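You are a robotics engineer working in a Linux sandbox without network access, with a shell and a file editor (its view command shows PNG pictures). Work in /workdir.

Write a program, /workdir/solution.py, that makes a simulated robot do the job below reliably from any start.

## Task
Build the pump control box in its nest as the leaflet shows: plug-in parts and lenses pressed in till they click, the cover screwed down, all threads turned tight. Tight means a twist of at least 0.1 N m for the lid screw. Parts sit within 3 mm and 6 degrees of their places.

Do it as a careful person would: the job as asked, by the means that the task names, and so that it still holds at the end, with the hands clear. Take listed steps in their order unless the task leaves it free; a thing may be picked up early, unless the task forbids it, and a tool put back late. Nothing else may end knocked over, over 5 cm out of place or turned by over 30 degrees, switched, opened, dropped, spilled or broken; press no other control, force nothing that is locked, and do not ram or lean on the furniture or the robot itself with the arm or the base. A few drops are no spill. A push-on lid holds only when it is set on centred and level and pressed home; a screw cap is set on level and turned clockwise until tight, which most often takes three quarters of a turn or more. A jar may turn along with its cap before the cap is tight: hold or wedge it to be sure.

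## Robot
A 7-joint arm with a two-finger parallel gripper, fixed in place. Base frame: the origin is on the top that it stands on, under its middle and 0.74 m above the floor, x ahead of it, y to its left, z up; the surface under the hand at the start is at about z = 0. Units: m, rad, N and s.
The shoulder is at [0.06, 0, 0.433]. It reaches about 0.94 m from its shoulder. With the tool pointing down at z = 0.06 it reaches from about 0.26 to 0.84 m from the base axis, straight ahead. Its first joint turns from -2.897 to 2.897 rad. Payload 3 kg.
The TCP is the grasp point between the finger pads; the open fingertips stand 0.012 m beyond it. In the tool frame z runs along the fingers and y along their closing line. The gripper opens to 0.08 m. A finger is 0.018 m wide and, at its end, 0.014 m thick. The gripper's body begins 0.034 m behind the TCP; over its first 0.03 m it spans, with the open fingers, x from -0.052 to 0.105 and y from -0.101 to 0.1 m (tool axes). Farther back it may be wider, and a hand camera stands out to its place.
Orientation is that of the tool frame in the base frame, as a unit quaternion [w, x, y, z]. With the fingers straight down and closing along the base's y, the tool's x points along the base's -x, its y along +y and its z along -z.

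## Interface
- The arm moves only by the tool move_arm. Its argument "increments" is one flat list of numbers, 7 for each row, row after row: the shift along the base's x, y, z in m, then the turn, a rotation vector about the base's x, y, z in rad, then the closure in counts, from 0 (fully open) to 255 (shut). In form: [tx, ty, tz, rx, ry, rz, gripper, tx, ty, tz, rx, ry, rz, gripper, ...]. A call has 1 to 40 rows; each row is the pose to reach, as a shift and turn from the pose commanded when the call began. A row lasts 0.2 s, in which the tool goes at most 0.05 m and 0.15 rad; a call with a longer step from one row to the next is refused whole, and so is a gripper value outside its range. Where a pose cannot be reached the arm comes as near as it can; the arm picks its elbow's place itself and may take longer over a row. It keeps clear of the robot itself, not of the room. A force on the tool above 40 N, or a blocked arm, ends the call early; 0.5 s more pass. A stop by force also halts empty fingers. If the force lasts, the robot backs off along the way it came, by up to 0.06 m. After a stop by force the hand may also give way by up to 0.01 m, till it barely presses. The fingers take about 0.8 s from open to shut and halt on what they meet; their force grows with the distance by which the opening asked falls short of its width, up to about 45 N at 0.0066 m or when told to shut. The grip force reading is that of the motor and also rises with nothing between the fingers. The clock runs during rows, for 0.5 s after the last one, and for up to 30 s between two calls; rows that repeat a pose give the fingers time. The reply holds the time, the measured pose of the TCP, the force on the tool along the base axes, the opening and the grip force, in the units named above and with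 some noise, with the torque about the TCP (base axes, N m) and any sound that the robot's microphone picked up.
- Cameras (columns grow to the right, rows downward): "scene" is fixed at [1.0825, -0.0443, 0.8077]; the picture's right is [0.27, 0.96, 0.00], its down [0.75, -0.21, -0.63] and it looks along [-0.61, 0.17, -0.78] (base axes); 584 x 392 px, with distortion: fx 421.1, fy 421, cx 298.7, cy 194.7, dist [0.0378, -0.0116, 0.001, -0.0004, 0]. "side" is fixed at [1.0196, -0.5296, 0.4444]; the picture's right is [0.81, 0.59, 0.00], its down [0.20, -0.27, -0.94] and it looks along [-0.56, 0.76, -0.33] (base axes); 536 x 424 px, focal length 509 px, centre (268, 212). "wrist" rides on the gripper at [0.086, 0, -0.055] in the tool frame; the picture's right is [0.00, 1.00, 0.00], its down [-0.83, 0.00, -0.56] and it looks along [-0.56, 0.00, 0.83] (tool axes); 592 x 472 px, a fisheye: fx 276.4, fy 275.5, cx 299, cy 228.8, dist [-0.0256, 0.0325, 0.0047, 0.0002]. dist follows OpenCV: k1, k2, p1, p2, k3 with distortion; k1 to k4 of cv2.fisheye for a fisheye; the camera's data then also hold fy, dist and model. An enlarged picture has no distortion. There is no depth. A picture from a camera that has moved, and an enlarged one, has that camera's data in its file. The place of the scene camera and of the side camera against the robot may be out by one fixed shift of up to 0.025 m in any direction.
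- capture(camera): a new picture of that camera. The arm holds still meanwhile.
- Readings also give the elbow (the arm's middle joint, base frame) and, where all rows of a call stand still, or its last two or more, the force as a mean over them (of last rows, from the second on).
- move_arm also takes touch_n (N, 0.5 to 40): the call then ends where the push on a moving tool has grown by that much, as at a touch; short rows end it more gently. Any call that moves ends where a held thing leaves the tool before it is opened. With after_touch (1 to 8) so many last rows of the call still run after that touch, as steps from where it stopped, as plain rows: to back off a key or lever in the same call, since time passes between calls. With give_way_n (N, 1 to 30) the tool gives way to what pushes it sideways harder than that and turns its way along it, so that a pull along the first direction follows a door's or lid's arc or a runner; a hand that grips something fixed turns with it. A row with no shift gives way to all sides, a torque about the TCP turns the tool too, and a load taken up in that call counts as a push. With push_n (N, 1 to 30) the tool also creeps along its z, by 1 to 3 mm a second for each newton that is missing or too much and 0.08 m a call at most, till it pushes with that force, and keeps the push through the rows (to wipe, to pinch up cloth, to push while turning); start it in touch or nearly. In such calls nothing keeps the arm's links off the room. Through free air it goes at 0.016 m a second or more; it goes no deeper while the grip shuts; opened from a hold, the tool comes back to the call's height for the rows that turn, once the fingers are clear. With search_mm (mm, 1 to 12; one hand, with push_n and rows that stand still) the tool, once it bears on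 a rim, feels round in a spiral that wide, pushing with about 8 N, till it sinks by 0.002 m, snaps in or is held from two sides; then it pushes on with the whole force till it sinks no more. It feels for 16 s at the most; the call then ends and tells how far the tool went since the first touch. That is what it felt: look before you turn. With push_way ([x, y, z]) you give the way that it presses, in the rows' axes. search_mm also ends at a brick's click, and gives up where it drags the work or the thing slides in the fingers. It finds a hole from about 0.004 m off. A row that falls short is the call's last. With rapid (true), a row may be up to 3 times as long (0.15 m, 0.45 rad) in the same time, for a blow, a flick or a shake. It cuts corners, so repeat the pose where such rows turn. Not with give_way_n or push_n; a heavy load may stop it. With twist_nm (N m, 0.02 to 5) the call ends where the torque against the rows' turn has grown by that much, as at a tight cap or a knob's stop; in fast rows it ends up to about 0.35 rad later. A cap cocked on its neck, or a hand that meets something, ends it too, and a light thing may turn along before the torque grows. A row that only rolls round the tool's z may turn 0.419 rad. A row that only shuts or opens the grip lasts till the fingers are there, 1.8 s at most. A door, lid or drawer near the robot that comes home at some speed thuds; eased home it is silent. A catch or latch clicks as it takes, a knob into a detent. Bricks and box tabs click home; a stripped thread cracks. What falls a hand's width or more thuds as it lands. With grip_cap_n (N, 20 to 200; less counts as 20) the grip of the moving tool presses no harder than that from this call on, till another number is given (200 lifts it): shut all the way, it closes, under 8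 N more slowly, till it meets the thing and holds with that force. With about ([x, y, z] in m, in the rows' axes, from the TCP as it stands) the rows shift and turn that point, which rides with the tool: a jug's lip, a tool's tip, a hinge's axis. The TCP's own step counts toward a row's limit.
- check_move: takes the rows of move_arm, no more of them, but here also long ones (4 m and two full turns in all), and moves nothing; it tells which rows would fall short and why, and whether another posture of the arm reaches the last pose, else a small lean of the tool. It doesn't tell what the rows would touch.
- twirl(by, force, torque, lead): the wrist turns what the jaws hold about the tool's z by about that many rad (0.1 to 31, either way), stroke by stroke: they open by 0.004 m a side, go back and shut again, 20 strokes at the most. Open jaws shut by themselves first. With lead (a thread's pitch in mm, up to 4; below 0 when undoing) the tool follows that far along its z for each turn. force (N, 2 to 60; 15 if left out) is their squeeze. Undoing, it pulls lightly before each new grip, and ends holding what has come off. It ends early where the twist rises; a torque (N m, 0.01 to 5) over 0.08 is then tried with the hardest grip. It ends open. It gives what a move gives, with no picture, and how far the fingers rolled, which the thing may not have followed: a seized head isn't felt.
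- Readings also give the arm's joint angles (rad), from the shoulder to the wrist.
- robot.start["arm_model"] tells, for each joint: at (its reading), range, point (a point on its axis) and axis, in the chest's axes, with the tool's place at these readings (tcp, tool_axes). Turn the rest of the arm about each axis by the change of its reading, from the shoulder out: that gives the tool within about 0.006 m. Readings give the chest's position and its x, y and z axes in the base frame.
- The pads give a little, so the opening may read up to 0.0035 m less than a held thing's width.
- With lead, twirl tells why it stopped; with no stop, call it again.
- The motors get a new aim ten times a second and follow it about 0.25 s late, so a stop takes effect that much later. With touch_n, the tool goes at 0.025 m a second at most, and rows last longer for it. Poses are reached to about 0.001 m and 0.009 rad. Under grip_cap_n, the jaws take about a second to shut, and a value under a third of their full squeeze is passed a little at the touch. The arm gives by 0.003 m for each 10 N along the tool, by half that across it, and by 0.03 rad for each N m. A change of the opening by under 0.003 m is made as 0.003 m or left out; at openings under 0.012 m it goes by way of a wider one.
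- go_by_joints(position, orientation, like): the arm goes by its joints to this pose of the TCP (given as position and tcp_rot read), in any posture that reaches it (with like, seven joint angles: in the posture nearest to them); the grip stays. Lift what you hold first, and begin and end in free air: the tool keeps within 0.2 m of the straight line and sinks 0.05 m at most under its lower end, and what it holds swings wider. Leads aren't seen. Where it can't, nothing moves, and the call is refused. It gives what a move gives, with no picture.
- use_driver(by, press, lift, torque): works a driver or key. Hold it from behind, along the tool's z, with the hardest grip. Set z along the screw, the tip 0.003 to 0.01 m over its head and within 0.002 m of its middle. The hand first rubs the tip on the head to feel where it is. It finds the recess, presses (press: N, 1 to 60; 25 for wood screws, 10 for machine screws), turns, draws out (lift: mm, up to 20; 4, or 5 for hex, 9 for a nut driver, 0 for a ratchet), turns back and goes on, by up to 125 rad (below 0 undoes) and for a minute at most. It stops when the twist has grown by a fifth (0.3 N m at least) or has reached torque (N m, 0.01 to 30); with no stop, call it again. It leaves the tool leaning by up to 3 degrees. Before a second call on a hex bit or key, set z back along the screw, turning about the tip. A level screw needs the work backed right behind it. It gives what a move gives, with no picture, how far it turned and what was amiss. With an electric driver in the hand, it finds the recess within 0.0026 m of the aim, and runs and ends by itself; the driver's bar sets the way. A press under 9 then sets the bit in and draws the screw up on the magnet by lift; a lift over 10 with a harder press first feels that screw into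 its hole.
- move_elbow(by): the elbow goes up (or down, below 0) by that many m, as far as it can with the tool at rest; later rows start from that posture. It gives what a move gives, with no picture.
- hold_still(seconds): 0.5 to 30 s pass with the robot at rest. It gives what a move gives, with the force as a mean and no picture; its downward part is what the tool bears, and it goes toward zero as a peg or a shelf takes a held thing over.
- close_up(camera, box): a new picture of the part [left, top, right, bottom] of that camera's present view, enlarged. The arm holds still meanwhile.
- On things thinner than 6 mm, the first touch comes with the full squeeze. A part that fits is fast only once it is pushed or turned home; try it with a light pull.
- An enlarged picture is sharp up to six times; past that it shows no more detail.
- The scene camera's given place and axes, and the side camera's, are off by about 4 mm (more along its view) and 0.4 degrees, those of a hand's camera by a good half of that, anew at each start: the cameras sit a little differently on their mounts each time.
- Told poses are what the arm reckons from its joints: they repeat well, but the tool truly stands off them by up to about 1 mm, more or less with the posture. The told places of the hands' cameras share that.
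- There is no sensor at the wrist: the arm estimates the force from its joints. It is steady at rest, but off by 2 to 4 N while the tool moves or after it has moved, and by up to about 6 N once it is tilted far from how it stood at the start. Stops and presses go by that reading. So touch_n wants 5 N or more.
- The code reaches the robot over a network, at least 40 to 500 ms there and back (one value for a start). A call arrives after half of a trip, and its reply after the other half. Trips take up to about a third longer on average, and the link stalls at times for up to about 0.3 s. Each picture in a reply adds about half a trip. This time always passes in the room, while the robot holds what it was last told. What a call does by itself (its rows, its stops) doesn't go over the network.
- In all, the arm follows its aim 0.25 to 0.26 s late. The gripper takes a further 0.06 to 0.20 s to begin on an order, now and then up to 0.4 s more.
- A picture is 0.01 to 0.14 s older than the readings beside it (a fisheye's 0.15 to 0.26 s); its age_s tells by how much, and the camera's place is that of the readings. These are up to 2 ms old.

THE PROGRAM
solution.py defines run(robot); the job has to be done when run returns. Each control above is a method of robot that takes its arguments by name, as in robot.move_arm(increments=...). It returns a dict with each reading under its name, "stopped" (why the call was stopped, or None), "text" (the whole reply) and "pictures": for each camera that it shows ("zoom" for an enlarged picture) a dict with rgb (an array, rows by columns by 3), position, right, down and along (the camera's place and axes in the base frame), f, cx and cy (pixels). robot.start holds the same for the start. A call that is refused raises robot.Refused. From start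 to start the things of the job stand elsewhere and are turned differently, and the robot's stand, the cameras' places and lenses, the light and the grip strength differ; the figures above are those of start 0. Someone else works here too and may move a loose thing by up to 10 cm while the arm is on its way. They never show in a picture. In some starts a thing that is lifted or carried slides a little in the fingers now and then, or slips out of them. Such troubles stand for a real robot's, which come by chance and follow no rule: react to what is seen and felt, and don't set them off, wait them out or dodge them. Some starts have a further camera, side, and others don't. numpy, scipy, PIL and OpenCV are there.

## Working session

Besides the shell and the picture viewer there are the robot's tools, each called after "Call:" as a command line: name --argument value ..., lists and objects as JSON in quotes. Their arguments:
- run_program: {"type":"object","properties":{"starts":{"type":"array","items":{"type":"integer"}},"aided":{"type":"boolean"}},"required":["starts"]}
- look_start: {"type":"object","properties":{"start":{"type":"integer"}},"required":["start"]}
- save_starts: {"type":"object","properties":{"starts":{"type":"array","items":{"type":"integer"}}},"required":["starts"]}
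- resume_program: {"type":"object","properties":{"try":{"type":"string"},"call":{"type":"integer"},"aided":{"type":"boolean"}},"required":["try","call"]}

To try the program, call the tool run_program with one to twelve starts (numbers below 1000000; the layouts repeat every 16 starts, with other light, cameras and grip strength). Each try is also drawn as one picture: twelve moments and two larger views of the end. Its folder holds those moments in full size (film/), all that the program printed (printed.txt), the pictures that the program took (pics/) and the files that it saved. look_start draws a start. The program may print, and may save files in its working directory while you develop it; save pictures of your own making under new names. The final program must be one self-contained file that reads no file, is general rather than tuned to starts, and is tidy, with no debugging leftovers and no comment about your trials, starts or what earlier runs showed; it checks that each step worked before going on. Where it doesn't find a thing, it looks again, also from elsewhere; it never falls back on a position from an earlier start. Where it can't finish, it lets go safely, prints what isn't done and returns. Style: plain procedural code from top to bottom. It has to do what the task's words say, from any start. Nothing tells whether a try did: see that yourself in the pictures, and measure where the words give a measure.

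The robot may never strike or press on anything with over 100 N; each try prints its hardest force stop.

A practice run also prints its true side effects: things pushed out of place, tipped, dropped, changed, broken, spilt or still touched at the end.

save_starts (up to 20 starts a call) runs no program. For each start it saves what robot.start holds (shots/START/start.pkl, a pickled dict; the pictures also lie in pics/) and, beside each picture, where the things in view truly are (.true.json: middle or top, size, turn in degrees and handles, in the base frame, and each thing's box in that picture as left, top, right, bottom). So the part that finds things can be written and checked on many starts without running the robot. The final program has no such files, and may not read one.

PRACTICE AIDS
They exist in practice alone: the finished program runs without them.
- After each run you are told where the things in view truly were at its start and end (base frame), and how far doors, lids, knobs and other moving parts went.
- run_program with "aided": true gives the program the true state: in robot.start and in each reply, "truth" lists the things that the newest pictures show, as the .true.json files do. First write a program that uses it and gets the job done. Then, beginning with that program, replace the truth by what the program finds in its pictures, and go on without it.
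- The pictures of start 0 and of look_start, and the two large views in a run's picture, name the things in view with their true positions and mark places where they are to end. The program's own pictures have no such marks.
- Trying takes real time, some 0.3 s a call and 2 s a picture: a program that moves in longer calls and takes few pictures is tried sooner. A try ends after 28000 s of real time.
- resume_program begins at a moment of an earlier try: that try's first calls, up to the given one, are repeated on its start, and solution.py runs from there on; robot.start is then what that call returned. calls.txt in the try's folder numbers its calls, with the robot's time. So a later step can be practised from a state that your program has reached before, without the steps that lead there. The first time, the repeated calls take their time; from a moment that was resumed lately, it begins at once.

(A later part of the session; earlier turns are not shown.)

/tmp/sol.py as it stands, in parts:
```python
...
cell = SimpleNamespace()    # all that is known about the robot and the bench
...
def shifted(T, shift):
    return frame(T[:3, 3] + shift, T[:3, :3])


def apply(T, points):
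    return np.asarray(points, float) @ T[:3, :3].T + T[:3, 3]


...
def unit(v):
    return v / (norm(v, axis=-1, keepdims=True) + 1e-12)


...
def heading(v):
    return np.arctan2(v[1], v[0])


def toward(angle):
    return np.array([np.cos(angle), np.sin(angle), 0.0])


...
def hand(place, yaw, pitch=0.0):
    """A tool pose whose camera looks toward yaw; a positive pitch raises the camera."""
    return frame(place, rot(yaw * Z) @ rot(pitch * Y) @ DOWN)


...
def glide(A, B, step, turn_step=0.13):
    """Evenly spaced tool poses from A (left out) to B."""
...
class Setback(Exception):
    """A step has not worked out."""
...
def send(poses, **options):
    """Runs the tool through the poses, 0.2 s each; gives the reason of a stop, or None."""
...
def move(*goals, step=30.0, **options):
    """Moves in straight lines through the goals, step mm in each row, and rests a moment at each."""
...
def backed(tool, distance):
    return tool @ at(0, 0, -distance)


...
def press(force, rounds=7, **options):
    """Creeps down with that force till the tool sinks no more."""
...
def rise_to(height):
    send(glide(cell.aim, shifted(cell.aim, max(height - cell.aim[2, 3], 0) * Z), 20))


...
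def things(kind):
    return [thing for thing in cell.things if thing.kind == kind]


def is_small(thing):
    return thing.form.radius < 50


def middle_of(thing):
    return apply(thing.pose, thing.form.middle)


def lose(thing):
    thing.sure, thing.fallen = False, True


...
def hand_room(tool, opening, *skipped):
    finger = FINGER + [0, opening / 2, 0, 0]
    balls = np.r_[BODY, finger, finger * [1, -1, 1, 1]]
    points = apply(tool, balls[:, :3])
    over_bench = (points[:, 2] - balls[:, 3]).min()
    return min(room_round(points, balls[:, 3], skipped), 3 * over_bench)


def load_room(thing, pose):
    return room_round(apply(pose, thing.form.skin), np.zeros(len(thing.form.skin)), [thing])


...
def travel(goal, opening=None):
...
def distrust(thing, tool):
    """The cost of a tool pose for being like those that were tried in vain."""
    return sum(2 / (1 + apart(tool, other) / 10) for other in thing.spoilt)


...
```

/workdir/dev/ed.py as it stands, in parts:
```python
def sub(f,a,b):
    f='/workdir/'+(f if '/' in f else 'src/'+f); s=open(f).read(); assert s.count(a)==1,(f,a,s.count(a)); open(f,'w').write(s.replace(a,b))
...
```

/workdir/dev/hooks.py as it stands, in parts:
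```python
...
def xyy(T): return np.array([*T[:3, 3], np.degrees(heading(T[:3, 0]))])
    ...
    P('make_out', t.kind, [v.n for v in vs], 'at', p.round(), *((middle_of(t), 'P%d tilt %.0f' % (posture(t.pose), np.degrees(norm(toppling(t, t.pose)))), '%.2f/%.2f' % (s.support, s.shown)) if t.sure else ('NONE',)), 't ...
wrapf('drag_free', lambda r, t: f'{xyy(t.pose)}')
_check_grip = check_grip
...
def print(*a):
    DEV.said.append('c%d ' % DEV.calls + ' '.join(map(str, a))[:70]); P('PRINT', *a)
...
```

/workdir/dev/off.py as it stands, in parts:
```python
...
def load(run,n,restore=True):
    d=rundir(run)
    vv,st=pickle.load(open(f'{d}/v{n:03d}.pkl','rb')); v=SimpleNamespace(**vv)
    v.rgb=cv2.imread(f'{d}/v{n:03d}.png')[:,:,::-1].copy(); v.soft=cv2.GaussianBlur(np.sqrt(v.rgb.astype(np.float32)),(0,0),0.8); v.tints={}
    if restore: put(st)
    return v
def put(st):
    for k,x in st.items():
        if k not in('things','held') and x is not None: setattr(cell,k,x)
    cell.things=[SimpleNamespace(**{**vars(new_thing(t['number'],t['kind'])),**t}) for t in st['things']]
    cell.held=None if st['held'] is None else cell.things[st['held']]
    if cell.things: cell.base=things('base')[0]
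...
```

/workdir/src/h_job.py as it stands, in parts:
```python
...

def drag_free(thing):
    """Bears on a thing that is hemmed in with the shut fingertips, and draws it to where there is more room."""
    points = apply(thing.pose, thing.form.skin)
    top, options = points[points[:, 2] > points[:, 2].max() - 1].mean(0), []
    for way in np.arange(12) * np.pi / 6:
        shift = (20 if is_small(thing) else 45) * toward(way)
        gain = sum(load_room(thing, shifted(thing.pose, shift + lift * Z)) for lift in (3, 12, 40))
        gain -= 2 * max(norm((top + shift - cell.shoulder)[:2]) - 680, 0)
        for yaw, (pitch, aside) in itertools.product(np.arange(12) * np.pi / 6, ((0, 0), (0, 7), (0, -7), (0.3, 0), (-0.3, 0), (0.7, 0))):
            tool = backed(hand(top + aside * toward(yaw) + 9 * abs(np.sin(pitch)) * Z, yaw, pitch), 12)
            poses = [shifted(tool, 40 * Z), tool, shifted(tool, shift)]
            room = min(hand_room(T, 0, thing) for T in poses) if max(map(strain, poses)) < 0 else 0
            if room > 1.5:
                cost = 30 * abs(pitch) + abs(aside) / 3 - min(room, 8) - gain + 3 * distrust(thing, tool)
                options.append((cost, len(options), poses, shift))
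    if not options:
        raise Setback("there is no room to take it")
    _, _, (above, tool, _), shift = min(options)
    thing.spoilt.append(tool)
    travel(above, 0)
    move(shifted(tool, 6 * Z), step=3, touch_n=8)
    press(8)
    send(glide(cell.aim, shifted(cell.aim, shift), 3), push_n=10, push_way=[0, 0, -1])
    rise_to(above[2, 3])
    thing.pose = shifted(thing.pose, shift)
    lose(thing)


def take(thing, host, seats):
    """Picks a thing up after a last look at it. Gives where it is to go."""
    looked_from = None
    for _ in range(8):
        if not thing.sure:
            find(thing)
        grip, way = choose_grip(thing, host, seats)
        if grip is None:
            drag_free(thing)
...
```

```bash
cd /workdir; sed -n 120,183p src/b_shapes.py; cat /tmp/d.py; cat dev/res.py; sed -n 1,60p dev/m.py; cat dev/z.py | head -60
```

```text
    handle=1, overlaps=(14, 10), entry=8, lean=0.36)

SHAPES["cover"] = shape(
    [block(0, 0, 0, 42, 200, 152, corner=5, edge=2), block(0, 0, 42, 58, 82, 37, edge=2)], "teal",
    marks=[*(drum(x, 0, 42, 42, 6.4) for x in (-86, 86)), *(drum(x, -48, 42, 42, 12) for x in (-26, 26)),
           block(0, 50, 42, 42, 36.6, 14)],
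    signs=[("teal", np.r_[streak(-80, 80, 30, 42), streak(-80, 80, -30, 42)]),
           ("teal", np.r_[streak(-16, 16, -45, 42), streak(-16, 16, -55, 42)]),
           ("lemon", np.r_[streak(-16, 16, 45, 42), streak(-16, 16, 55, 42)])],
    patch=8000, gaps=6, handle=1, overlaps=(13, 10), entry=14, lean=0.36)

SHAPES["base"] = shape(
    [block(0, 0, 10, 14, 200, 152, corner=5), block(0, 74.5, 14, 32, 192, 3),
     *(block(x, 0, 14, 32, 3, 144) for x in (-98.5, 98.5)),
     *(block(x, -74.5, 14, 32, length, 3) for x, length in ((-76.25, 39.5), (-23, 25), (23, 25), (76.25, 39.5))),
     *(drum(x, 0, 14, 70.7, 12) for x in (-86, 86))], "teal",
    marks=[*(drum(x, 0, 70.7, 70.7, 5.2) for x in (-86, 86)),
           *(drum(x, y, 20, 20, 9.8) for x in (-68, 68) for y in (-42, 58))],
    extras=[block(0, 3.3, 0, 10, 242, 186.5), *(block(x, y, 14, 40, 12, 12) for x in (-91, 91) for y in (-67, 67)),
            *(drum(x, y, 10, 16, 13) for x in (-112, 112) for y in (-60, 87)), block(0, 80.5, 10, 18, 160, 8),
            *(block(side * 104.5, 11, 10, 18, 8, 102) for side in (-1, 1)),
            *(block(side * 82, -80.5, 10, 18, 21, 8) for side in (-1, 1))],
    patch=22000, gaps=6)

SHAPES["strip"] = shape([block(67.5, 0, 0, 8, 167, 32, corner=4), block(112.5, 0, 8, 14, 74, 24, corner=3)], "white",
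                        signs=[("green", streak(-3, 3, 0, 18)), ("red", streak(42, 48, 0, 18))], patch=100)
SHAPES["driver"] = shape([block(0, 0, 0, 65, 70, 106)], "black", repeat=np.pi,
                         extras=[drum(0, 0, 65, 125, 36), block(0, 0, 110, 250, 56, 56, corner=12)],
                         signs=[("black", streak(-30, 30, 0, 30)),
                                *(("orange", np.r_[streak(-15, 15, -10, z), streak(-15, 15, 10, z)]) for z in (200, 140))])
SHAPES["leaflet"] = shape([block(0, 0, -1, 0, 422, 303)], "white",
                          signs=[("teal", np.r_[streak(-185, -20, 75, 0), streak(130, 175, -22, 0)]),
                                 ("teal", np.r_[streak(-180, 190, -92, 0), streak(-160, 190, -125, 0)]),
                                 ("grey", np.vstack([streak(-200, 200, y, 0) for y in (-147, -60, 31, 135)]))])
SHAPES["base"].rests = SHAPES["strip"].rests = [np.eye(4)]
SHAPES["leaflet"].rests = [frame(135 * Z, rot(np.radians(60) * X))]

# The robot's stand, in its base frame, and the wall and cartons at the back of the bench, in the nest's frame.
STAND = np.array([block(-62, 40, 65, 100, 418, 350), block(20, 0, 100, 245, 230, 190, corner=90),
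                  drum(60, 0, 100, 520, 120), drum(-200, 150, 0, 900, 120)])
BACKDROP = np.array([block(0, 490, 0, 900, 1400, 100), *(block(x, 400, 0, 120, 220, 110) for x in (-540, 540))])


def hand_solids(opening):
    """What of the hand hides things from its camera, in the tool frame."""
    return np.array([block(0, 0, -110, -31, 30, 204),
                     *(block(0, side * (opening / 2 + 7), -7, 12.5, 19, 14) for side in (-1, 1)),
                     *(block(0, side * (opening / 2 + 16), -35, -7, 24, 30) for side in (-1, 1))])


def depth_in(solids, points):
    """The distance of points from the nearest solid, below zero inside it."""
    q = np.abs(points[:, None] - solids[:, :3]) - solids[:, 3:6]
    flat = q[..., :2] + solids[:, 6:7]
    side = norm(np.maximum(flat, 0), axis=-1) + np.minimum(flat.max(-1), 0) - solids[:, 6]
    return (np.hypot(np.maximum(side, 0), np.maximum(q[..., 2], 0)) + np.minimum(np.maximum(side, q[..., 2]), 0)).min(1)


def blocked(solids, points, eye):
    """For each point and each solid, whether the solid lies between the point and the eye."""
    half = solids[:, 3:6] + 0.03 - 0.12 * solids[:, 6:7] * [1, 1, 0]
    ray = (eye - points + 1e-9)[:, None]
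    middle, spread = (solids[:, :3] - points[:, None]) / ray, half / np.abs(ray)
    return np.maximum((middle - spread).max(-1), 0) < np.minimum((middle + spread).min(-1), 1)
exec(open('/workdir/dev/pl.py').read())
for run,n in (('042_start89',388),('042_start92',None),('042_start93',None)):
    ss=sorted(glob.glob(f'/workdir/runs/{run}/s[0-9]*.pkl'),key=lambda s:int(s.split('/s')[-1][:-4]))
    put(pickle.load(open(ss[0],'rb'))); thing=things('cover')[0]; print(run, xyy(thing.pose))
    points = apply(thing.pose, thing.form.skin)
    top, options = points[points[:, 2] > points[:, 2].max() - 1].mean(0), []
    for way in np.arange(12) * np.pi / 6:
        shift = 45 * toward(way)
        gain = sum(load_room(thing, shifted(thing.pose, shift + lift * Z)) for lift in (3, 12, 40))
        for yaw, (pitch, aside) in itertools.product(np.arange(12) * np.pi / 6, ((0, 0), (0, 7), (0, -7), (0.3, 0), (-0.3, 0), (0.7, 0))):
            tool = backed(hand(top + aside * toward(yaw) + 9 * abs(np.sin(pitch)) * Z, yaw, pitch), 12)
            poses = [shifted(tool, 40 * Z), tool, shifted(tool, shift)]
            st=max(map(strain, poses))
            room = min(hand_room(T, 0, thing) for T in poses) if st < 0 else 0
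            if room > 1.5: options.append((10 * abs(pitch) + abs(aside) - min(room, 8) - gain, np.degrees(way), np.degrees(yaw), pitch, aside, room, gain, st))
    for o in sorted(options)[:6]: print('  ', np.round(o,2).tolist())
    print('  upright'); 
    for o in sorted(o for o in options if o[3]==0)[:4]: print('  ', np.round(o,2).tolist())
# usage: res.py run call  -> solution.py that resumes there
import sys,glob,pickle,base64,os,zlib
a,_,b=sys.argv[1].partition('_'); n=int(sys.argv[2]); d=sorted(glob.glob(f'/workdir/runs/{int(a):03d}_start'+(b or '*')))[0]
if os.path.exists(f'{d}/s{n:03d}.pkl'): st=pickle.load(open(f'{d}/s{n:03d}.pkl','rb'))
else:
    st=pickle.load(open(max(f for f in glob.glob(f'{d}/v???.pkl') if int(f[-7:-4])<=n),'rb'))[1]; st['aim']=None
lens=st.get('lens') or pickle.load(open(f'{d}/v000.pkl','rb'))[0]; st['lens']=lens
open('/tmp/extra.py','w').write(f'''
import base64, zlib
ST = pickle.loads(zlib.decompress(base64.b64decode({base64.b64encode(zlib.compress(pickle.dumps(st)))!r})))
def begin(robot):
    cell.robot, cell.heard = robot, ""
    DEV.calls = {n}; note(robot.start); cell.aim = cell.tool
    for k, x in ST.items():
        if k not in ('things', 'held', 'tool', 'gap') and x is not None: setattr(cell, k, x)
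    cell.lens = SimpleNamespace(**ST['lens']); cell.held = None
    cell.things = [SimpleNamespace(**{{**vars(new_thing(t['number'], t['kind'])), **t}}) for t in ST['things']]; cell.base = things('base')[0]
    cell.held = None if ST['held'] is None else cell.things[ST['held']]
def survey(): pass
_steps = leaflet_steps
def leaflet_steps():
    return [(k, h, [s for s in seats if not any(t.done and norm((t.pose - h.pose @ s)[:3, 3]) < 10 for t in things(k))]) for k, h, seats in _steps()]
_state = state
def state(): return dict(_state(), lens=ST['lens'])
''' + (open(sys.argv[3]).read() if len(sys.argv)>3 else ''))
os.system('sh /workdir/dev/mk.sh /tmp/extra.py'); print(os.path.basename(d))
exec(open('/workdir/dev/z.py').read())
def mload(run,n):
    st,ns,k,p,tr=pickle.load(open(f'{rundir(run)}/m{n-1:03d}.pkl','rb'))
    vs=[load(run,i,False) for i in ns]; put(st)
    for v in vs: v.pose=v.told@cell.eye
    return vs,cell.things[k],p,np.array(tr)
def cropv(v,place,r=30,size=300,over=(),gain=1.0):
    c=project(v,place); h=r*v.f[0]/norm(place-v.pose[:3,3]); s=size/2/h
    M=np.c_[s*np.eye(2),size/2-s*c]
    im=cv2.warpAffine((255*np.clip(gain*(v.rgb/255.)**0.7,0,1)).astype(np.uint8)[:,:,::-1].copy(),M,(size,size),flags=cv2.INTER_CUBIC)
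    for form,pose in over:
        for u in outline(v,form,pose).spots: cv2.circle(im,tuple(((u@M[:,:2].T+M[:,2])*16).astype(int)),12,(255,0,255),-1,cv2.LINE_AA,4)
    return label(im,'v%d'%v.n)
exec(open('/workdir/dev/off.py').read())
def crop(run,n,place,r=30,size=520,gain=1.0,over=None):
    v=load(run,n); c=project(v,place); h=r*v.f[0]/norm(place-v.pose[:3,3]); s=size/2/h
    M=np.c_[s*np.eye(2),size/2-s*c]
    im=cv2.warpAffine((255*np.clip(gain*(v.rgb/255.)**0.6,0,1)).astype(np.uint8)[:,:,::-1].copy(),M,(size,size),flags=cv2.INTER_CUBIC)
    for form,pose in (over or []):
        e=outline(v,form,pose)
        for u in e.spots: cv2.circle(im,tuple(((u@M[:,:2].T+M[:,2])*16).astype(int)),16,(255,0,255),-1,cv2.LINE_AA,4)
    return label(im,'v%d'%n)
```

```bash
cd /workdir; cat src/f_world.py
```

```text
# ---------------------------------------------------------------- what lies where

KINDS = ["cover", "base", "leaflet", "board", "driver", "strip", "relay", "module", "motor plug", "mains plug",
         "fuse", "fuse", "grommet", "grommet", "grommet", "capacitor", "sensor plug",
         "green lens", "red lens", "screw", "screw"]
LATTICE, FINE_LATTICE = (np.array(list(itertools.product(np.linspace(-1, 1, n), repeat=3))) for n in (5, 13))


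def new_thing(number, kind):
    """sure: it was last seen at its pose; doubt: how poor that look was; loose: it stands free;
    fallen: it may lie anyhow; done: it is built in; stood: the poses on the bench that it has had or was to have;
    spoilt: the tool poses from which taking it went wrong; seats: the poses that it has if it drops into a free seat;
    voids: the places where it was felt for in vain."""
    return SimpleNamespace(number=number, kind=kind, form=SHAPES[kind], pose=None, doubt=np.inf, sure=False,
                           loose=kind not in ("base", "strip", "driver", "leaflet"), fallen=False, done=False,
                           stood=[], spoilt=[], seats=[], voids=[])


def things(kind):
    return [thing for thing in cell.things if thing.kind == kind]


def is_small(thing):
    return thing.form.radius < 50


def middle_of(thing):
    return apply(thing.pose, thing.form.middle)


def lose(thing):
    thing.sure, thing.fallen = False, True


def posture(pose):
    """0 for a thing that stands upright, 1 for one that lies, 2 for one on its head."""
    return int(round(1 - pose[2, 2]))


def lowest(thing, pose):
    return apply(pose, thing.form.skin)[:, 2].min()


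def toppling(thing, pose):
    """The least turn that makes a thing rest flat, as a rotation vector."""
    up = pose[2, :3]
    rests = [np.r_[np.copysign(rest[2, :2], up[:2]) if thing.form.repeat else norm(rest[2, :2]) * unit(up[:2]), rest[2, 2]]
             for rest in thing.form.rests]
    return swing(pose[:3, :3] @ max(rests, key=lambda rest: rest @ up), Z)


def laid_flat(thing, pose, floor=0.0):
    pose = turned(apply(pose, thing.form.middle), rot(toppling(thing, pose))) @ pose
    return shifted(pose, (floor - lowest(thing, pose)) * Z)


def is_perched(thing):
    return norm(toppling(thing, thing.pose)) > 0.005


def obstacles(*skipped):
    """The solids and poses of all that stands about."""
    fixed = [(STAND, np.eye(4)), (BACKDROP, cell.base.pose)] if cell.base.sure else [(STAND, np.eye(4))]
    return fixed + [(thing.form.solids, thing.pose) for thing in cell.things
                    if thing.pose is not None and thing not in (cell.held, *skipped)]


def screens(view, thing):
    """All that may hide a thing in a view."""
    held = [(cell.held.form.solids, view.tool @ cell.grip)] if cell.held not in (None, thing) else []
    doubted = [other for other in cell.things if not other.sure]
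    return obstacles(thing, *doubted) + held


def is_sharp(view, form, place):
    """Whether a shape at that place is within a view, and large enough there to be told."""
    ray = place - view.pose[:3, 3]
    return in_sight(view, place[None])[0] and form.radius * view.f[0] / norm(ray) > 26


def on_bench(place):
    x, y, _ = apply(inv(cell.base.pose), place) if cell.base.sure else (0, 0, 0)
    return -640 < x < 560 and -290 < y < 380 and norm(place[:2]) < 1050


def note_pose(thing, pose, view):
    """Takes a measured pose over, unless a nearer or steeper look has told the same."""
    ray = apply(pose, thing.form.middle) - view.pose[:3, 3]
    doubt = norm(ray) ** 3 / ray[2] ** 2
    if not thing.sure or doubt < 1.3 * thing.doubt or norm(pose[:3, 3] - thing.pose[:3, 3]) > max(3, doubt / 100):
        thing.pose, thing.doubt = pose, doubt
    thing.sure = True


def recheck(view, thing):
    """Measures a thing anew. Gives whether it is still there, or None if the view can't tell."""
    if not is_sharp(view, thing.form, middle_of(thing)):
        return None
    others = screens(view, thing)
    result = fit([view], thing.form, thing.pose, (4, 4, 0, 0, 0, 4), (4, 3, 2, 1, 0.6, 0.6), others)
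    if result.shown < 0.5:
        return None
    if result.support < 0.6 and is_small(thing):
        place = middle_of(thing) * [1, 1, 0]
        result = match(view, thing.form, place, 10, [shifted(thing.pose, -place)], others)
    if result.support < thing.form.likeness - 0.05:
        return None if result.shown < 0.7 else False
    note_pose(thing, result.pose, view)
    return True


def unexplained(view, thing):
    """The pixels that have a thing's colour and belong to nothing that is known."""
    mask = (tint(view, thing.form.signs[0][0]) > 0.5).astype(np.uint8)
    if thing.form.colour == "grey":
        mask &= cv2.morphologyEx(view.soft[..., 1], cv2.MORPH_GRADIENT, np.ones((3, 3))) > 0.6
    known = [(STAND, np.eye(4)), (hand_solids(view.gap), view.tool)]
    for other in cell.things:
        if other.sure:
            floor = thing.fallen and not is_small(other) and other.form.colour != thing.form.colour
            known.append((other.form.solids[int(floor):], view.tool @ cell.grip if other is cell.held else other.pose))
    for solids, T in known:
        for solid in solids:
            corners = apply(T, solid[:3] + (solid[3:6] + 2) * LATTICE)
            corners = corners[unit(corners - view.pose[:3, 3]) @ view.pose[:3, 2] > 0.15]
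            if len(corners) > 2:
                cv2.fillConvexPoly(mask, cv2.convexHull(project(view, corners).astype(np.int32)), 0)
    return mask


def floor_under(view, spot, rise):
    """The place on the highest floor over which a pixel shows something, rise mm above it."""
    places = [ground(view, spot, rise) - rise * Z]
    for host in cell.things:
        if host.sure and host.kind in ("base", "board", "cover", "strip") and host is not cell.held:
            floor = host.form.solids[0]
            place = ground(view, spot, host.pose[2, 3] + floor[2] + floor[5] + rise) - rise * Z
            if (np.abs(apply(inv(host.pose), place) - floor[:3]) < floor[3:6])[:2].all():
                places.append(place)
    return max(places, key=lambda place: place[2])


def rests_of(thing):
    """The ways in which a thing may rest. A screw does not stand on its tip."""
    return thing.form.rests[thing.kind == "screw":] if thing.fallen else thing.form.rests[:1]


def patches(view, thing):
    """The places where a view shows a patch of a thing's colour and size."""
    form = thing.form
    rise = np.mean([apply(rest, form.middle)[2] for rest in rests_of(thing)])
    scale = view.f[0] / (1.2 * (view.pose[2, 3] - rise))
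    if form.radius * scale < 20:
        return []
    bridge = np.ones((int(form.gaps / 2 * scale) * 2 + 1,) * 2)
    _, _, sizes, spots = cv2.connectedComponentsWithStats(cv2.morphologyEx(unexplained(view, thing), cv2.MORPH_CLOSE, bridge))
    places = []
    for area, spot in zip(sizes[1:, cv2.CC_STAT_AREA], spots[1:]):
        place = floor_under(view, spot, rise) if thing.fallen else ground(view, spot, rise) - rise * Z
        area = area * (norm(place + rise * Z - view.pose[:3, 3]) / view.f[0]) ** 2
        if form.patch < area < 12 * form.radius ** 2 and on_bench(place) and is_sharp(view, form, place + rise * Z):
            places.append(place)
    return places


def collides(thing, pose):
    """Whether the body of a thing at that pose would be inside something that is known to be there."""
    solid = thing.form.solids[thing.form.handle]
    points = apply(pose, solid[:3] + 0.7 * solid[3:6] * LATTICE)
    return lowest(thing, pose) < -3 or any((depth_in(other.form.solids, apply(inv(other.pose), points)) < 0).mean() > 0.05
                                           for other in cell.things if other.sure and other not in (thing, cell.held))


def shade_agrees(view, form, pose):
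    """Black and grey things of a size are told apart by whether they are dark all over."""
    dark = np.percentile(sample(view, tint(view, "black"), apply(pose, form.signs[0][1])), 20) > 0.6
    return form.colour in HUES or dark == (form.colour == "black")


def seek(view, thing):
    """Looks for a thing among the patches of a view that nothing else explains."""
    form, others, found = thing.form, screens(view, thing), []
    for place in patches(view, thing):
        if thing.sure and norm(place - thing.pose[:3, 3]) > 130:
            continue
        result = match(view, form, place, 6 + form.radius * (0.8 if thing.fallen else 0.5), rests_of(thing), others)
        signed = in_sight(view, apply(result.pose, form.signs[-1][1]), others).mean() > 0.5
        apt = not is_small(thing) or (shade_agrees(view, form, result.pose) and not collides(thing, result.pose))
        if signed and apt and result.shown > 0.5 and result.support > (0.68 if thing.sure else 0.58):
            found.append(result)
    if found:
        thing.sure = False
        note_pose(thing, max(found, key=lambda result: result.support).pose, view)
        if thing.kind == "strip":
            for part, x in zip(things("green lens") + things("red lens") + things("screw"), (0, 45, 90, 135)):
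                part.pose, part.sure, part.loose = thing.pose @ at(x, 0, 4), True, False


def scan(view):
    """Checks the loose things that a view shows, and looks in it for those that are missing or have moved."""
    open_cases = []
    for thing in cell.things:
        if thing is not cell.held and (thing.loose or not thing.sure):
            there = recheck(view, thing) if thing.sure else False
            thing.sure = there is not False
            if there is False or (there is None and is_small(thing)):
                open_cases.append(thing)
    for thing in sorted(open_cases, key=lambda thing: thing.sure):
        if thing.fallen or thing.kind not in ("green lens", "red lens", "screw"):
            seek(view, thing)


def standing_out(view, thing, place, alone):
    """How surely each pixel has a thing's colour and differs from what is usual round it.

    Where the thing is taken to lie alone, all that is longer than it is left out.
    """
    def shrunk(layer):
        return cv2.resize(layer, None, fx=zoom, fy=zoom, interpolation=cv2.INTER_AREA)

    zoom = 8 * norm(place - view.pose[:3, 3]) / (view.f[0] * thing.form.radius)
    sure = tint(view, thing.form.colour)
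    if is_small(thing):
        usual = np.sqrt(cv2.resize(cv2.medianBlur(shrunk(view.rgb), 41), view.size).astype(np.float32))
        sure = sure * ramp(norm(view.soft - usual, axis=2), 0.5, 1.5).astype(np.float32)
    if alone:
        offsets = np.stack(np.meshgrid(*[np.arange(-14, 15)] * 2), -1)
        rods = [(abs(offsets @ toward(angle)[:2]) < 0.6) & (norm(offsets, axis=2) < 14.5) for angle in np.arange(12) * np.pi / 12]
        longer = np.max([cv2.morphologyEx(shrunk(sure), cv2.MORPH_OPEN, rod.astype(np.uint8)) for rod in rods], 0)
        sure = sure * ramp(cv2.resize(cv2.dilate(longer, np.ones((3, 3))), view.size), 0.7, 0.2)
    return sure


def is_borne(thing, points, reach):
    """Whether any of the points is within reach of the bench, or of something else that a thing can lie on."""
    return min(points[:, 2].min(), room_round(points, np.zeros(len(points)), [thing, *things("leaflet")])) < reach


def lumps(views, thing, place, alone):
    """Where, near a place, several views agree on a lump of a thing's colour, the largest first."""
    step, radius = 3.0 if is_small(thing) else 8.0, thing.form.radius
    steps = step * np.arange(-34, 35)
    grid = np.stack(np.meshgrid(place[0] + steps, place[1] + steps, np.arange(2, 100, step), indexing="ij"), -1)
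    signs = np.array([sample(view, standing_out(view, thing, place, alone), grid) for view in views])
    likely = signs.sum(0) > 1
    seen = np.array([in_sight(view, grid[likely], screens(view, thing)) for view in views])
    solid = np.zeros(likely.shape)
    solid[likely] = ((seen * signs[:, likely]).sum(0) / np.maximum(seen.sum(0), 2.5)) ** 4
    found = []
    for _ in range(6):
        mass = uniform_filter(solid, int(radius / step) + 1, mode="constant")
        near = norm(grid - grid.reshape(-1, 3)[mass.argmax()], axis=-1) < radius
        if step ** 3 * solid[near].sum() > 0.05 * thing.form.size.prod():
            found.append(solid[near] @ grid[near] / solid[near].sum())
        solid[near] = 0
    return [lump for lump in found if is_borne(thing, lump[None], radius)][:3]


def at_rest(views, thing, best):
    """The pose of a fallen thing: flat on a known floor, or flat at some height, unless the pictures speak against that."""
    def flat_on(floor, slack):
        return fit(views, form, laid_flat(thing, best.pose, floor), (4, 4, slack, 0, 0, 4), (2, 1, 0.6, 0.6), screens(views[0], thing))

    form, low = thing.form, lowest(thing, best.pose)
    floors = [0.0, *(T[2, 3] + solid[2] + solid[5] for solids, T in obstacles(thing) for solid in solids
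                     if T[2, 2] > 0.99 and (abs(apply(inv(T) @ best.pose, form.middle) - solid[:3]) < solid[3:6])[:2].all())]
    floor = min(floors, key=lambda floor: abs(floor - low))
    flat, borne = flat_on(low, 1), flat_on(floor, 0)
    if low < 3 or (abs(floor - low) < 5 and borne.support > flat.support - 0.07):
        flat = borne
    return flat.pose if norm(toppling(thing, best.pose)) * form.radius < 3 or flat.support > best.support - 0.05 else best.pose


def make_out(views, thing, place):
    """Finds from several views how a fallen thing lies near a place, be it flat or perched on something."""
    def is_likely(result):
        borne = result.support > 0.75 or is_borne(thing, apply(result.pose, form.skin), 4)
        voids = sum(norm(apply(result.pose, form.middle) - spot) < 8 for spot in thing.voids)
        return borne and result.support > min(form.likeness + 0.08 * voids, 0.72) and result.shown > 0.35 and not collides(thing, result.pose)

    form, others = thing.form, screens(views[0], thing)
    seeds = [lumps(views, thing, place, alone) for alone in (False, True)] + [[place + 30 * Z] * (not is_small(thing))]
    seeds = [middle_of(thing)] * thing.sure + [seed for rank in range(3) for some in seeds for seed in some[rank:rank + 1]]
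    found = list(filter(is_likely, (fit(views, form, pose, (4,) * 6, (3, 2, 1, 0.6, 0.6), others)
                                    for pose in (thing.pose, *thing.seats))))
    for number, seed in enumerate(seeds):
        if all(norm(seed - tried) > 0.3 * form.radius for tried in seeds[:number]):
            found += filter(is_likely, match_in_space(views, form, seed, others))
        if any(result.support > 0.72 and result.shown > 0.6 for result in found):
            break
    thing.sure = bool(found)
    if found:
        thing.pose, thing.doubt = at_rest(views, thing, max(found, key=merit)), 100
```

```bash
cd /workdir; cat dev/ed.py; cat > /tmp/e.py <<'E'
exec(open('/workdir/dev/ed.py').read())
s=open('/workdir/src/h_job.py').read()
a=s.index('def drag_free(thing):'); b=s.index('def take(thing, host, seats):')
new='''def nudges(thing):
    """The shifts that the shut fingertips can give a thing, each with the places, yaws and pitches to set them.

    A small thing is drawn along by its top, a big one is pushed from behind its handle.
    """
    if is_small(thing):
        points, angles = apply(thing.pose, thing.form.skin), np.arange(12) * np.pi / 6
        top = points[points[:, 2] > points[:, 2].max() - 1].mean(0)
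        touches = [(top + aside * toward(yaw), yaw, pitch) for yaw in angles
                   for pitch, aside in ((0, 0), (0, 7), (0, -7), (0.3, 0), (-0.3, 0), (0.7, 0))]
        return [(20 * toward(way), touches) for way in angles]
    handle = thing.form.solids[thing.form.handle]
    faces = [(heading(thing.pose[:3, :3] @ axis), apply(thing.pose, handle[:3] + handle[3:6] * (Z - axis))) for axis in (X, Y, -X, -Y)]
    return [(60 * toward(way), [(edge - 12 * Z - (13 + 12 * abs(pitch)) * toward(way), yaw, pitch)
                                for yaw in (way, way + np.pi) for pitch in (0, 0.3, -0.3, 0.5, -0.5)]) for way, edge in faces]


def nudge_free(thing):
    """Moves a thing that is hemmed in over the bench, to where there is more room."""
    options = []
    for shift, touches in nudges(thing):
        gain = sum(load_room(thing, shifted(thing.pose, shift + lift * Z)) for lift in (3, 12, 40))
        gain -= 2 * max(norm((middle_of(thing) + shift - cell.shoulder)[:2]) - 680, 0)
        for place, yaw, pitch in touches:
            tool = backed(hand(place + 9 * abs(np.sin(pitch)) * Z, yaw, pitch), 12)
            poses = [shifted(tool, 40 * Z), tool, shifted(tool, shift)]
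            effort = max(map(strain, poses))
            room = min(hand_room(T, 0, thing) for T in poses) if effort < 0 else 0
            if room > 1.5 and (is_small(thing) or hand_room(tool, 0) > 1.5):
                cost = 10 * abs(pitch) + norm(place - touches[0][0]) / 3 + 60 * max(effort + 0.2, 0) - min(room, 8) - gain
                options.append((cost + 3 * distrust(thing, tool), len(options), poses, shift))
    if not options:
        raise Setback("there is no room to take it")
    _, _, (above, tool, end), shift = min(options)
    thing.spoilt.append(tool)
    travel(above, 0)
    if is_small(thing):
        move(shifted(tool, 6 * Z), step=3, touch_n=8)
        press(6)
        send(glide(cell.aim, shifted(cell.aim, shift), 1.5), push_n=7, push_way=[0, 0, -1])
    else:
        move(tool, step=3, touch_n=8)
        send(glide(cell.aim, end, 3), touch_n=15)
        move(shifted(cell.aim, -4 * unit(shift)))
    rise_to(above[2, 3])
    thing.pose = shifted(thing.pose, shift)
    lose(thing)


'''
open('/workdir/src/h_job.py','w').write(s[:a]+new+s[b:])
sub('h_job.py','drag_free(thing)','nudge_free(thing)')
E
python3 /tmp/e.py; sed -i "s/wrapf('drag_free'/wrapf('nudge_free'/" dev/hooks.py; cat dev/pl.py; cat dev/off.py | head -40
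cat > /tmp/d.py <<'E'
exec(open('/workdir/dev/pl.py').read())
for run in ('042_start89','042_start92','042_start93'):
    ss=sorted(glob.glob(f'/workdir/runs/{run}/s[0-9]*.pkl'),key=lambda s:int(s.split('/s')[-1][:-4]))
    put(pickle.load(open(ss[0],'rb'))); thing=things('cover')[0]; print(run, xyy(thing.pose))
    options=[]
    for shift, touches in nudges(thing):
        gain = sum(load_room(thing, shifted(thing.pose, shift + lift * Z)) for lift in (3, 12, 40))
        for place, yaw, pitch in touches:
            tool = backed(hand(place + 9 * abs(np.sin(pitch)) * Z, yaw, pitch), 12)
            poses = [shifted(tool, 40 * Z), tool, shifted(tool, shift)]
            effort = max(map(strain, poses))
            room = min(hand_room(T, 0, thing) for T in poses) if effort < 0 else 0
            if room > 1.5 and hand_room(tool, 0) > 1.5:
                cost = 10 * abs(pitch) + norm(place - touches[0][0]) / 3 + 60 * max(effort + 0.2, 0) - min(room, 8) - gain
                options.append((cost, np.degrees(heading(shift)), np.degrees(yaw), pitch, room, hand_room(tool,0), gain, effort, *tool[:3,3]))
    for o in sorted(options)[:6]: print('  ', np.round(o,2).tolist())
E
sh dev/mk.sh; python3 /tmp/d.py
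```

```text
def sub(f,a,b):
    f='/workdir/'+(f if '/' in f else 'src/'+f); s=open(f).read(); assert s.count(a)==1,(f,a,s.count(a)); open(f,'w').write(s.replace(a,b))
def cut(f,a,b,new):
    f='/workdir/'+(f if '/' in f else 'src/'+f); s=open(f).read(); i=s.index(a); j=s.index(b,i+1) if b else len(s); open(f,'w').write(s[:i]+new+s[j:])
exec(open('/workdir/dev/off.py').read())
import glob
def show(r,t):
    if r[0] is None: print(t.kind,'none'); return
    g,w=r; e=end_pose(w,g.hold)
    print(t.kind,xyy(t.pose).round(),'yaw %.0f pitch %.0f w %.0f d %.0f open %.0f'%(np.degrees(heading(-g.tool[:3,0])),np.degrees(np.arcsin(g.tool[2,0])),g.width,g.depth,g.opening),'askew',g.rough,'final',bool(w.host),'room pick %.1f put %.1f'%(hand_room(g.tool,g.opening,t),hand_room(e,release_width(g.width),t)),'put yaw %.0f'%np.degrees(heading(-e[:3,0])), g.hold[:3,3].round(1))
def plan(run,n):
    put(pickle.load(open(f'{rundir(run)}/s{n:03d}.pkl','rb')))

    for k,h,seats in leaflet_steps():
        seats=[s for s in seats if not any(t.done and norm((t.pose - h.pose @ s)[:3, 3]) < 10 for t in things(k))]
        if seats:
            t=min((t for t in things(k) if not t.done),key=lambda t:norm((t.pose-h.pose@seats[0])[:3,3])); t0=time.time(); show(choose_grip(t,h,seats),t); print('   %.1fs'%(time.time()-t0)); return t,h,seats
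import sys,glob,pickle,time,os
G=globals()
for f in sorted(glob.glob('/workdir/src/[a-z]_*.py')): exec(compile(open(f).read(),f,'exec'),G)
np.set_printoptions(precision=2,suppress=True,linewidth=170)
cell.mount=frame((86, 0, -55), np.array([[0, 1, 0], [-0.8269, 0, -0.5624], [-0.5624, 0, 0.8269]]).T); cell.eye=np.eye(4); cell.shoulder=np.array([60.,0,433])
def V(s,n):
    v=pickle.load(open(f'/workdir/data/{s}/{n}.pkl' if not n.startswith('/') else n,'rb')); v.pose=v.told@cell.eye; v.soft=cv2.GaussianBlur(np.sqrt(v.rgb.astype(np.float32)),(0,0),0.8); v.tints={}; v.name=n; return v
def TRUTH(s): return pickle.load(open(f'/workdir/data/{s}/truth.pkl','rb'))
NAMES={'cable grommet':'grommet','control board':'board','control box cover':'cover','fuse carrier':'fuse','motor relay':'relay','program module':'module','plug-in capacitor':'capacitor','green lamp lens':'green lens','red lamp lens':'red lens','lid screw':'screw'}
def tpose(t):
    c=np.array(t['centre'])*1000; k=NAMES.get(t['name'],t['name']); return k,at(c[0],c[1],4 if k in('screw','green lens','red lens') else 0,np.radians(t['yaw']))
def draw(v,form,pose,im=None,s=1,col=(255,0,255),others=()):
    if im is None: im=cv2.resize(v.rgb,None,fx=s,fy=s,interpolation=cv2.INTER_CUBIC)[:,:,::-1].copy()
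    e=outline(v,form,pose,others)
    for u,o in zip((e.spots+.5)*s-.5,e.outer):
        cv2.circle(im,tuple((u*16).astype(int)),16,col if o else (0,255,255),-1,cv2.LINE_AA,4)
    return im
def sheet(ims,cols,out='/workdir/pics/m.png',size=None):
    if size: ims=[cv2.resize(i,None,fx=size/i.shape[1],fy=size/i.shape[1],interpolation=cv2.INTER_AREA) for i in ims]
    H=max(i.shape[0] for i in ims);W=max(i.shape[1] for i in ims)
    ims=[cv2.copyMakeBorder(i,0,H-i.shape[0],0,W-i.shape[1],0) for i in ims]
    while len(ims)%cols: ims.append(np.zeros_like(ims[0]))
    cv2.imwrite(out,np.vstack([np.hstack(ims[i:i+cols]) for i in range(0,len(ims),cols)]))
def label(im,t):
    cv2.putText(im,t,(4,22),0,0.8,(0,0,0),4); cv2.putText(im,t,(4,22),0,0.8,(0,255,255),2); return im
def xyy(T): return np.array([*T[:3,3],np.degrees(heading(T[:3,0]))])

def balance(s):
    flat=V(s,'sw2').rgb.reshape(-1,3).astype(float); plain=flat[(flat.min(1)>0.65*flat.max(1))&(flat.max(1)>50)&(flat.max(1)<245)]
    cell.grey=np.median(plain/plain[:,1:2],0)
def ortho(v,F,x0,x1,y0,y1,res,step=10):
    a,b=np.meshgrid(np.arange(x0,x1,res),np.arange(y1,y0,-res)); uv=project(v,apply(F,np.stack([a,b,0*a],-1))).astype(np.float32)
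    im=cv2.remap(v.rgb,uv,None,cv2.INTER_CUBIC)[:,:,::-1].copy()
    for x in range(-2000,2000,step):
        if x0<x<x1:
            cv2.putText(im,str(x),(int((x-x0)/res)-12,12),0,0.35,(0,255,255),1) if x%(2*step)==0 else 0
            for y in range(-2000,2000,step):
                if y0<y<y1:
                    cv2.circle(im,(int(round((x-x0)/res)),int(round((y1-y)/res))),1,(255,0,255),-1)
                    if x-step<=x0 and y%(2*step)==0: cv2.putText(im,str(y),(0,int((y1-y)/res)+4),0,0.35,(0,255,255),1)
1946 solution.py
042_start89 [-11.88 269.33   0.     7.22]
   [-86.73, 97.22, 97.22, 0.5, 7.54, 4.0, 86.19, -0.64, -7.89, 237.84, 60.85]
   [-86.73, 97.22, 277.22, -0.5, 7.54, 4.0, 86.19, -0.38, -7.89, 237.84, 60.85]
   [-85.87, 97.22, 97.22, 0.3, 3.87, 3.87, 86.19, -0.23, -7.92, 238.03, 60.12]
   [-85.87, 97.22, 277.22, -0.3, 3.87, 3.87, 86.19, -0.23, -7.92, 238.03, 60.12]
   [14.2, -82.78, -82.78, -0.3, 12.93, 4.0, -18.0, -0.38, -16.74, 307.67, 60.12]
   [14.2, -82.78, 97.22, 0.3, 13.24, 4.0, -18.0, -0.42, -16.74, 307.67, 60.12]
042_start92 [ -8.07 318.21   0.    11.97]
   [-95.84, 101.97, 281.97, 0.0, 14.43, 4.0, 90.0, -0.16, -1.54, 287.39, 58.0]
   [-93.8, 101.97, 101.97, 0.3, 27.01, 4.0, 90.0, -0.56, -1.53, 287.34, 60.12]
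   [-93.8, 101.97, 281.97, -0.3, 30.0, 4.0, 90.0, -0.26, -1.53, 287.34, 60.12]
   [-91.0, 101.97, 101.97, 0.5, 30.0, 4.0, 90.0, -0.92, -1.49, 287.15, 60.85]
   [-91.0, 101.97, 281.97, -0.5, 30.0, 4.0, 90.0, -0.26, -1.49, 287.15, 60.85]
   [-90.34, 101.97, 101.97, 0.0, 2.5, 2.5, 90.0, -0.16, -1.54, 287.39, 58.0]
042_start93 [-39.61 304.17   0.    25.77]
   [-93.8, 115.77, 115.77, 0.3, 10.13, 4.0, 90.0, -0.5, -25.89, 275.76, 60.12]
   [-91.0, 115.77, 115.77, 0.5, 17.69, 4.0, 90.0, -0.84, -25.8, 275.58, 60.85]
   [-88.46, 115.77, 295.77, -0.3, 10.13, 4.0, 90.0, -0.11, -25.89, 275.76, 60.12]
   [-85.66, 115.77, 295.77, -0.5, 17.69, 4.0, 90.0, -0.11, -25.8, 275.58, 60.85]
   [5.46, -64.23, 115.77, 0.3, 18.48, 4.0, -9.26, -0.53, -56.41, 338.97, 60.12]
   [8.26, -64.23, 115.77, 0.5, 30.0, 4.0, -9.26, -0.88, -58.41, 343.12, 60.85]
```

```bash
cd /workdir; cat > /tmp/e.py <<'E'
exec(open('/workdir/dev/ed.py').read())
sub('h_job.py','cost = 10 * abs(pitch) + norm(place - touches[0][0]) / 3 + 60','cost = 10 * abs(pitch) + 60')
E
python3 /tmp/e.py
cat > dev/coveronly.py <<'E'

_steps2 = leaflet_steps
def leaflet_steps():
    return [s for s in _steps2() if s[0] == 'cover']
E
sh dev/mk.sh dev/coveronly.py; sh dev/lg.sh 043_start60 60 700 200 | grep -v "fit \|scan" | head -120
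```

```text
1950 solution.py
c62 press 8 [ -7. 318. 70.4] F [ 0.5 -4.4 8. ] 
c63 >> row 10: LIMIT at 74 N [ -7.3 344.2 70.5] gap 0.0 [-2.3 -1.8 10.4]
c63 PRINT cover: the hand has met something hard
c77 make_out cover [67, 70, 73, 76] at [ -7. 318. 0.] [ -6.9 341. 29. ] P0 tilt 0 0.63/1.00 true [[-8.0, 341.0, 29.0]] (7s)
c77 grip cover at [ -6.9 341. 0. 12. ] yaw -168 pitch 0 side 0 w 37 d 13 open 49 P0>0 
c80 grip cover at [ -6.9 341. 0. 12. ] yaw -168 pitch 0 side 0 w 37 d 13 open 49 P0>0 
c84 take gap 36.5 
c89 check_grip v88 kept 0.54 slid 0.84 [ 0.6 0.6 -1.2] [-0. 0.2 -0. ]
c92 press 6 [451. 265.4 89.2] F [-3.9 2.6 2.4] 
c95 bear 14 3 [450.9 265.8 89.1] F [-3.5 -1. 13.9]
c98 feel_in True proud 1.6 
c102 see_in_seat v101 0.86 [ 0.9 0.7 1.3 0.3 -0.2 0. ] 
c106 press 6 [450.4 264.9 102.5] F [-4.6 -2.9 6.9] 
c108 bear 14 2 [450.4 264.9 102.5] F [-7. -4.6 14.6]
c110 tips 0.5 
c110 ==== screw real 296
c110 grip screw at [718.3 299.4 4. 0. ] yaw 150 pitch 0 side 0 w 11 d 4 open 23 P0>0 
c113 grip screw at [715.1 300.1 4. 0.1] yaw 150 pitch 0 side 0 w 11 d 4 open 23 P0>0 
c117 take gap 9.5 
c118 DROP screw travel [446. 272. 123.]
c121 PRINT screw: dropped
c136 make_out screw [125, 128, 132, 135] at [402. 268. 0.] [463. 263.5 94.9] P1 tilt 0 0.53/1.00 true [[444.0, 263.0, 94.0]] (43s)
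c136 grip screw at [474.9 264.4 93.2 27.3] yaw 5 pitch -20 side 0 w 11 d 6 open 18 final True short 8 P1>0 
c140 grip screw at [474.9 264.4 93.2 27.3] yaw 5 pitch -20 side 0 w 11 d 6 open 18 final True short 8 P1>0 
c144 take gap 9.4 (1.8s)
c147 check_grip v146 kept 0.70 slid 0.73 [ 0.8 0. -0.4] [-0. 0. 0.]
c149 feel_in True proud 8.3 
c153 see_in_seat v152 0.86 [-0.4 0.8 -0.8 -0.1 -0.1 0. ] 
c216 twirl 3.002 2 [537.2 265.6 87.3] [-1.3 -1.2 -1. ]
c223 >> row 2: LIMIT at 52 N [539. 267. 110.7] gap 0.0 [-1.6 -0.5 -0.5]
c223 PRINT screw: the hand has met something hard
c259 twirl 3.002 2 [536.8 264.7 87.4] [ 0.7 1. -1. ]
c266 >> row 2: LIMIT at 48 N [539.1 267.3 111. ] gap 0.5 [-2.5 -1.3 3.9]
c266 PRINT screw: the hand has met something hard
c301 twirl 3.002 2 [535.6 264.7 87.3] [-0.4 -0.1 -1.3]
c308 >> row 2: LIMIT at 48 N [538.2 266.4 111.2] gap 0.7 [-0.3 -0.3 -0.2]
c308 PRINT screw: the hand has met something hard
c340 twirl 3.002 2 [535. 264.3 87.1] [-1. -0.8 -2.1]
c346 >> row 2: LIMIT at 50 N [537.2 266.4 110.6] gap 0.2 [-1.8 -1.3 3.1]
c346 PRINT screw: the hand has met something hard
c383 twirl 3.002 2 [536.5 266. 87.1] [-1.6 -0.6 -1.7]
c389 >> row 2: LIMIT at 54 N [539.5 266.4 110.8] gap 0.0 [-1.2 -1.4 7.6]
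c389 PRINT screw: the hand has met something hard
c391 PRINT screw: it does not come tight
c405 make_out screw [394, 397, 400, 404] at [536. 266. 0.] [535.6 265.2 70.2] P0 tilt 0 0.79/0.69 true [[535.0, 265.0, 86.0]] (11s)
c465 twirl 3.002 2 [535.8 265.1 87.3] [ 0.2 -0.1 0.3]
c472 >> row 2: LIMIT at 50 N [538.3 266.2 108.9] gap 4.0 [-0.3 0.2 -0.8]
c472 PRINT screw: the hand has met something hard
c505 twirl 3.002 2 [535.3 265.8 86.9] [ 0.9 0.2 -0.2]
c511 >> row 2: LIMIT at 49 N [538.7 265.9 111.3] gap 0.0 [-0.1 -1.7 -0.6]
c511 PRINT screw: the hand has met something hard
c543 twirl 3.002 2 [535.4 264.3 86.8] [ 0.1 -0.7 0.8]
c550 >> row 2: LIMIT at 51 N [538.3 266.1 109.9] gap 3.8 [-1.6 -0.1 0.5]
c550 PRINT screw: the hand has met something hard
c582 twirl 3.002 2 [535.6 264.6 87.5] [ 0.9 -3.6 -0.7]
c588 >> row 2: LIMIT at 48 N [539. 266.5 110.6] gap 2.3 [-0.5 -3.9 8.2]
c588 PRINT screw: the hand has met something hard
c621 twirl 3.002 2 [536.4 264.6 87. ] [-0.4 -1.2 -1.9]
c627 >> row 2: LIMIT at 49 N [538.3 265.9 108.7] gap 4.1 [ 0.5 -0.1 -0.1]
c627 PRINT screw: the hand has met something hard
c629 PRINT screw: it does not come tight
c643 make_out screw [632, 635, 638, 642] at [536. 265. 0.] [537. 264.7 70. ] P0 tilt 0 0.76/0.69 true [[536.0, 265.0, 86.0]] (11s)
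```

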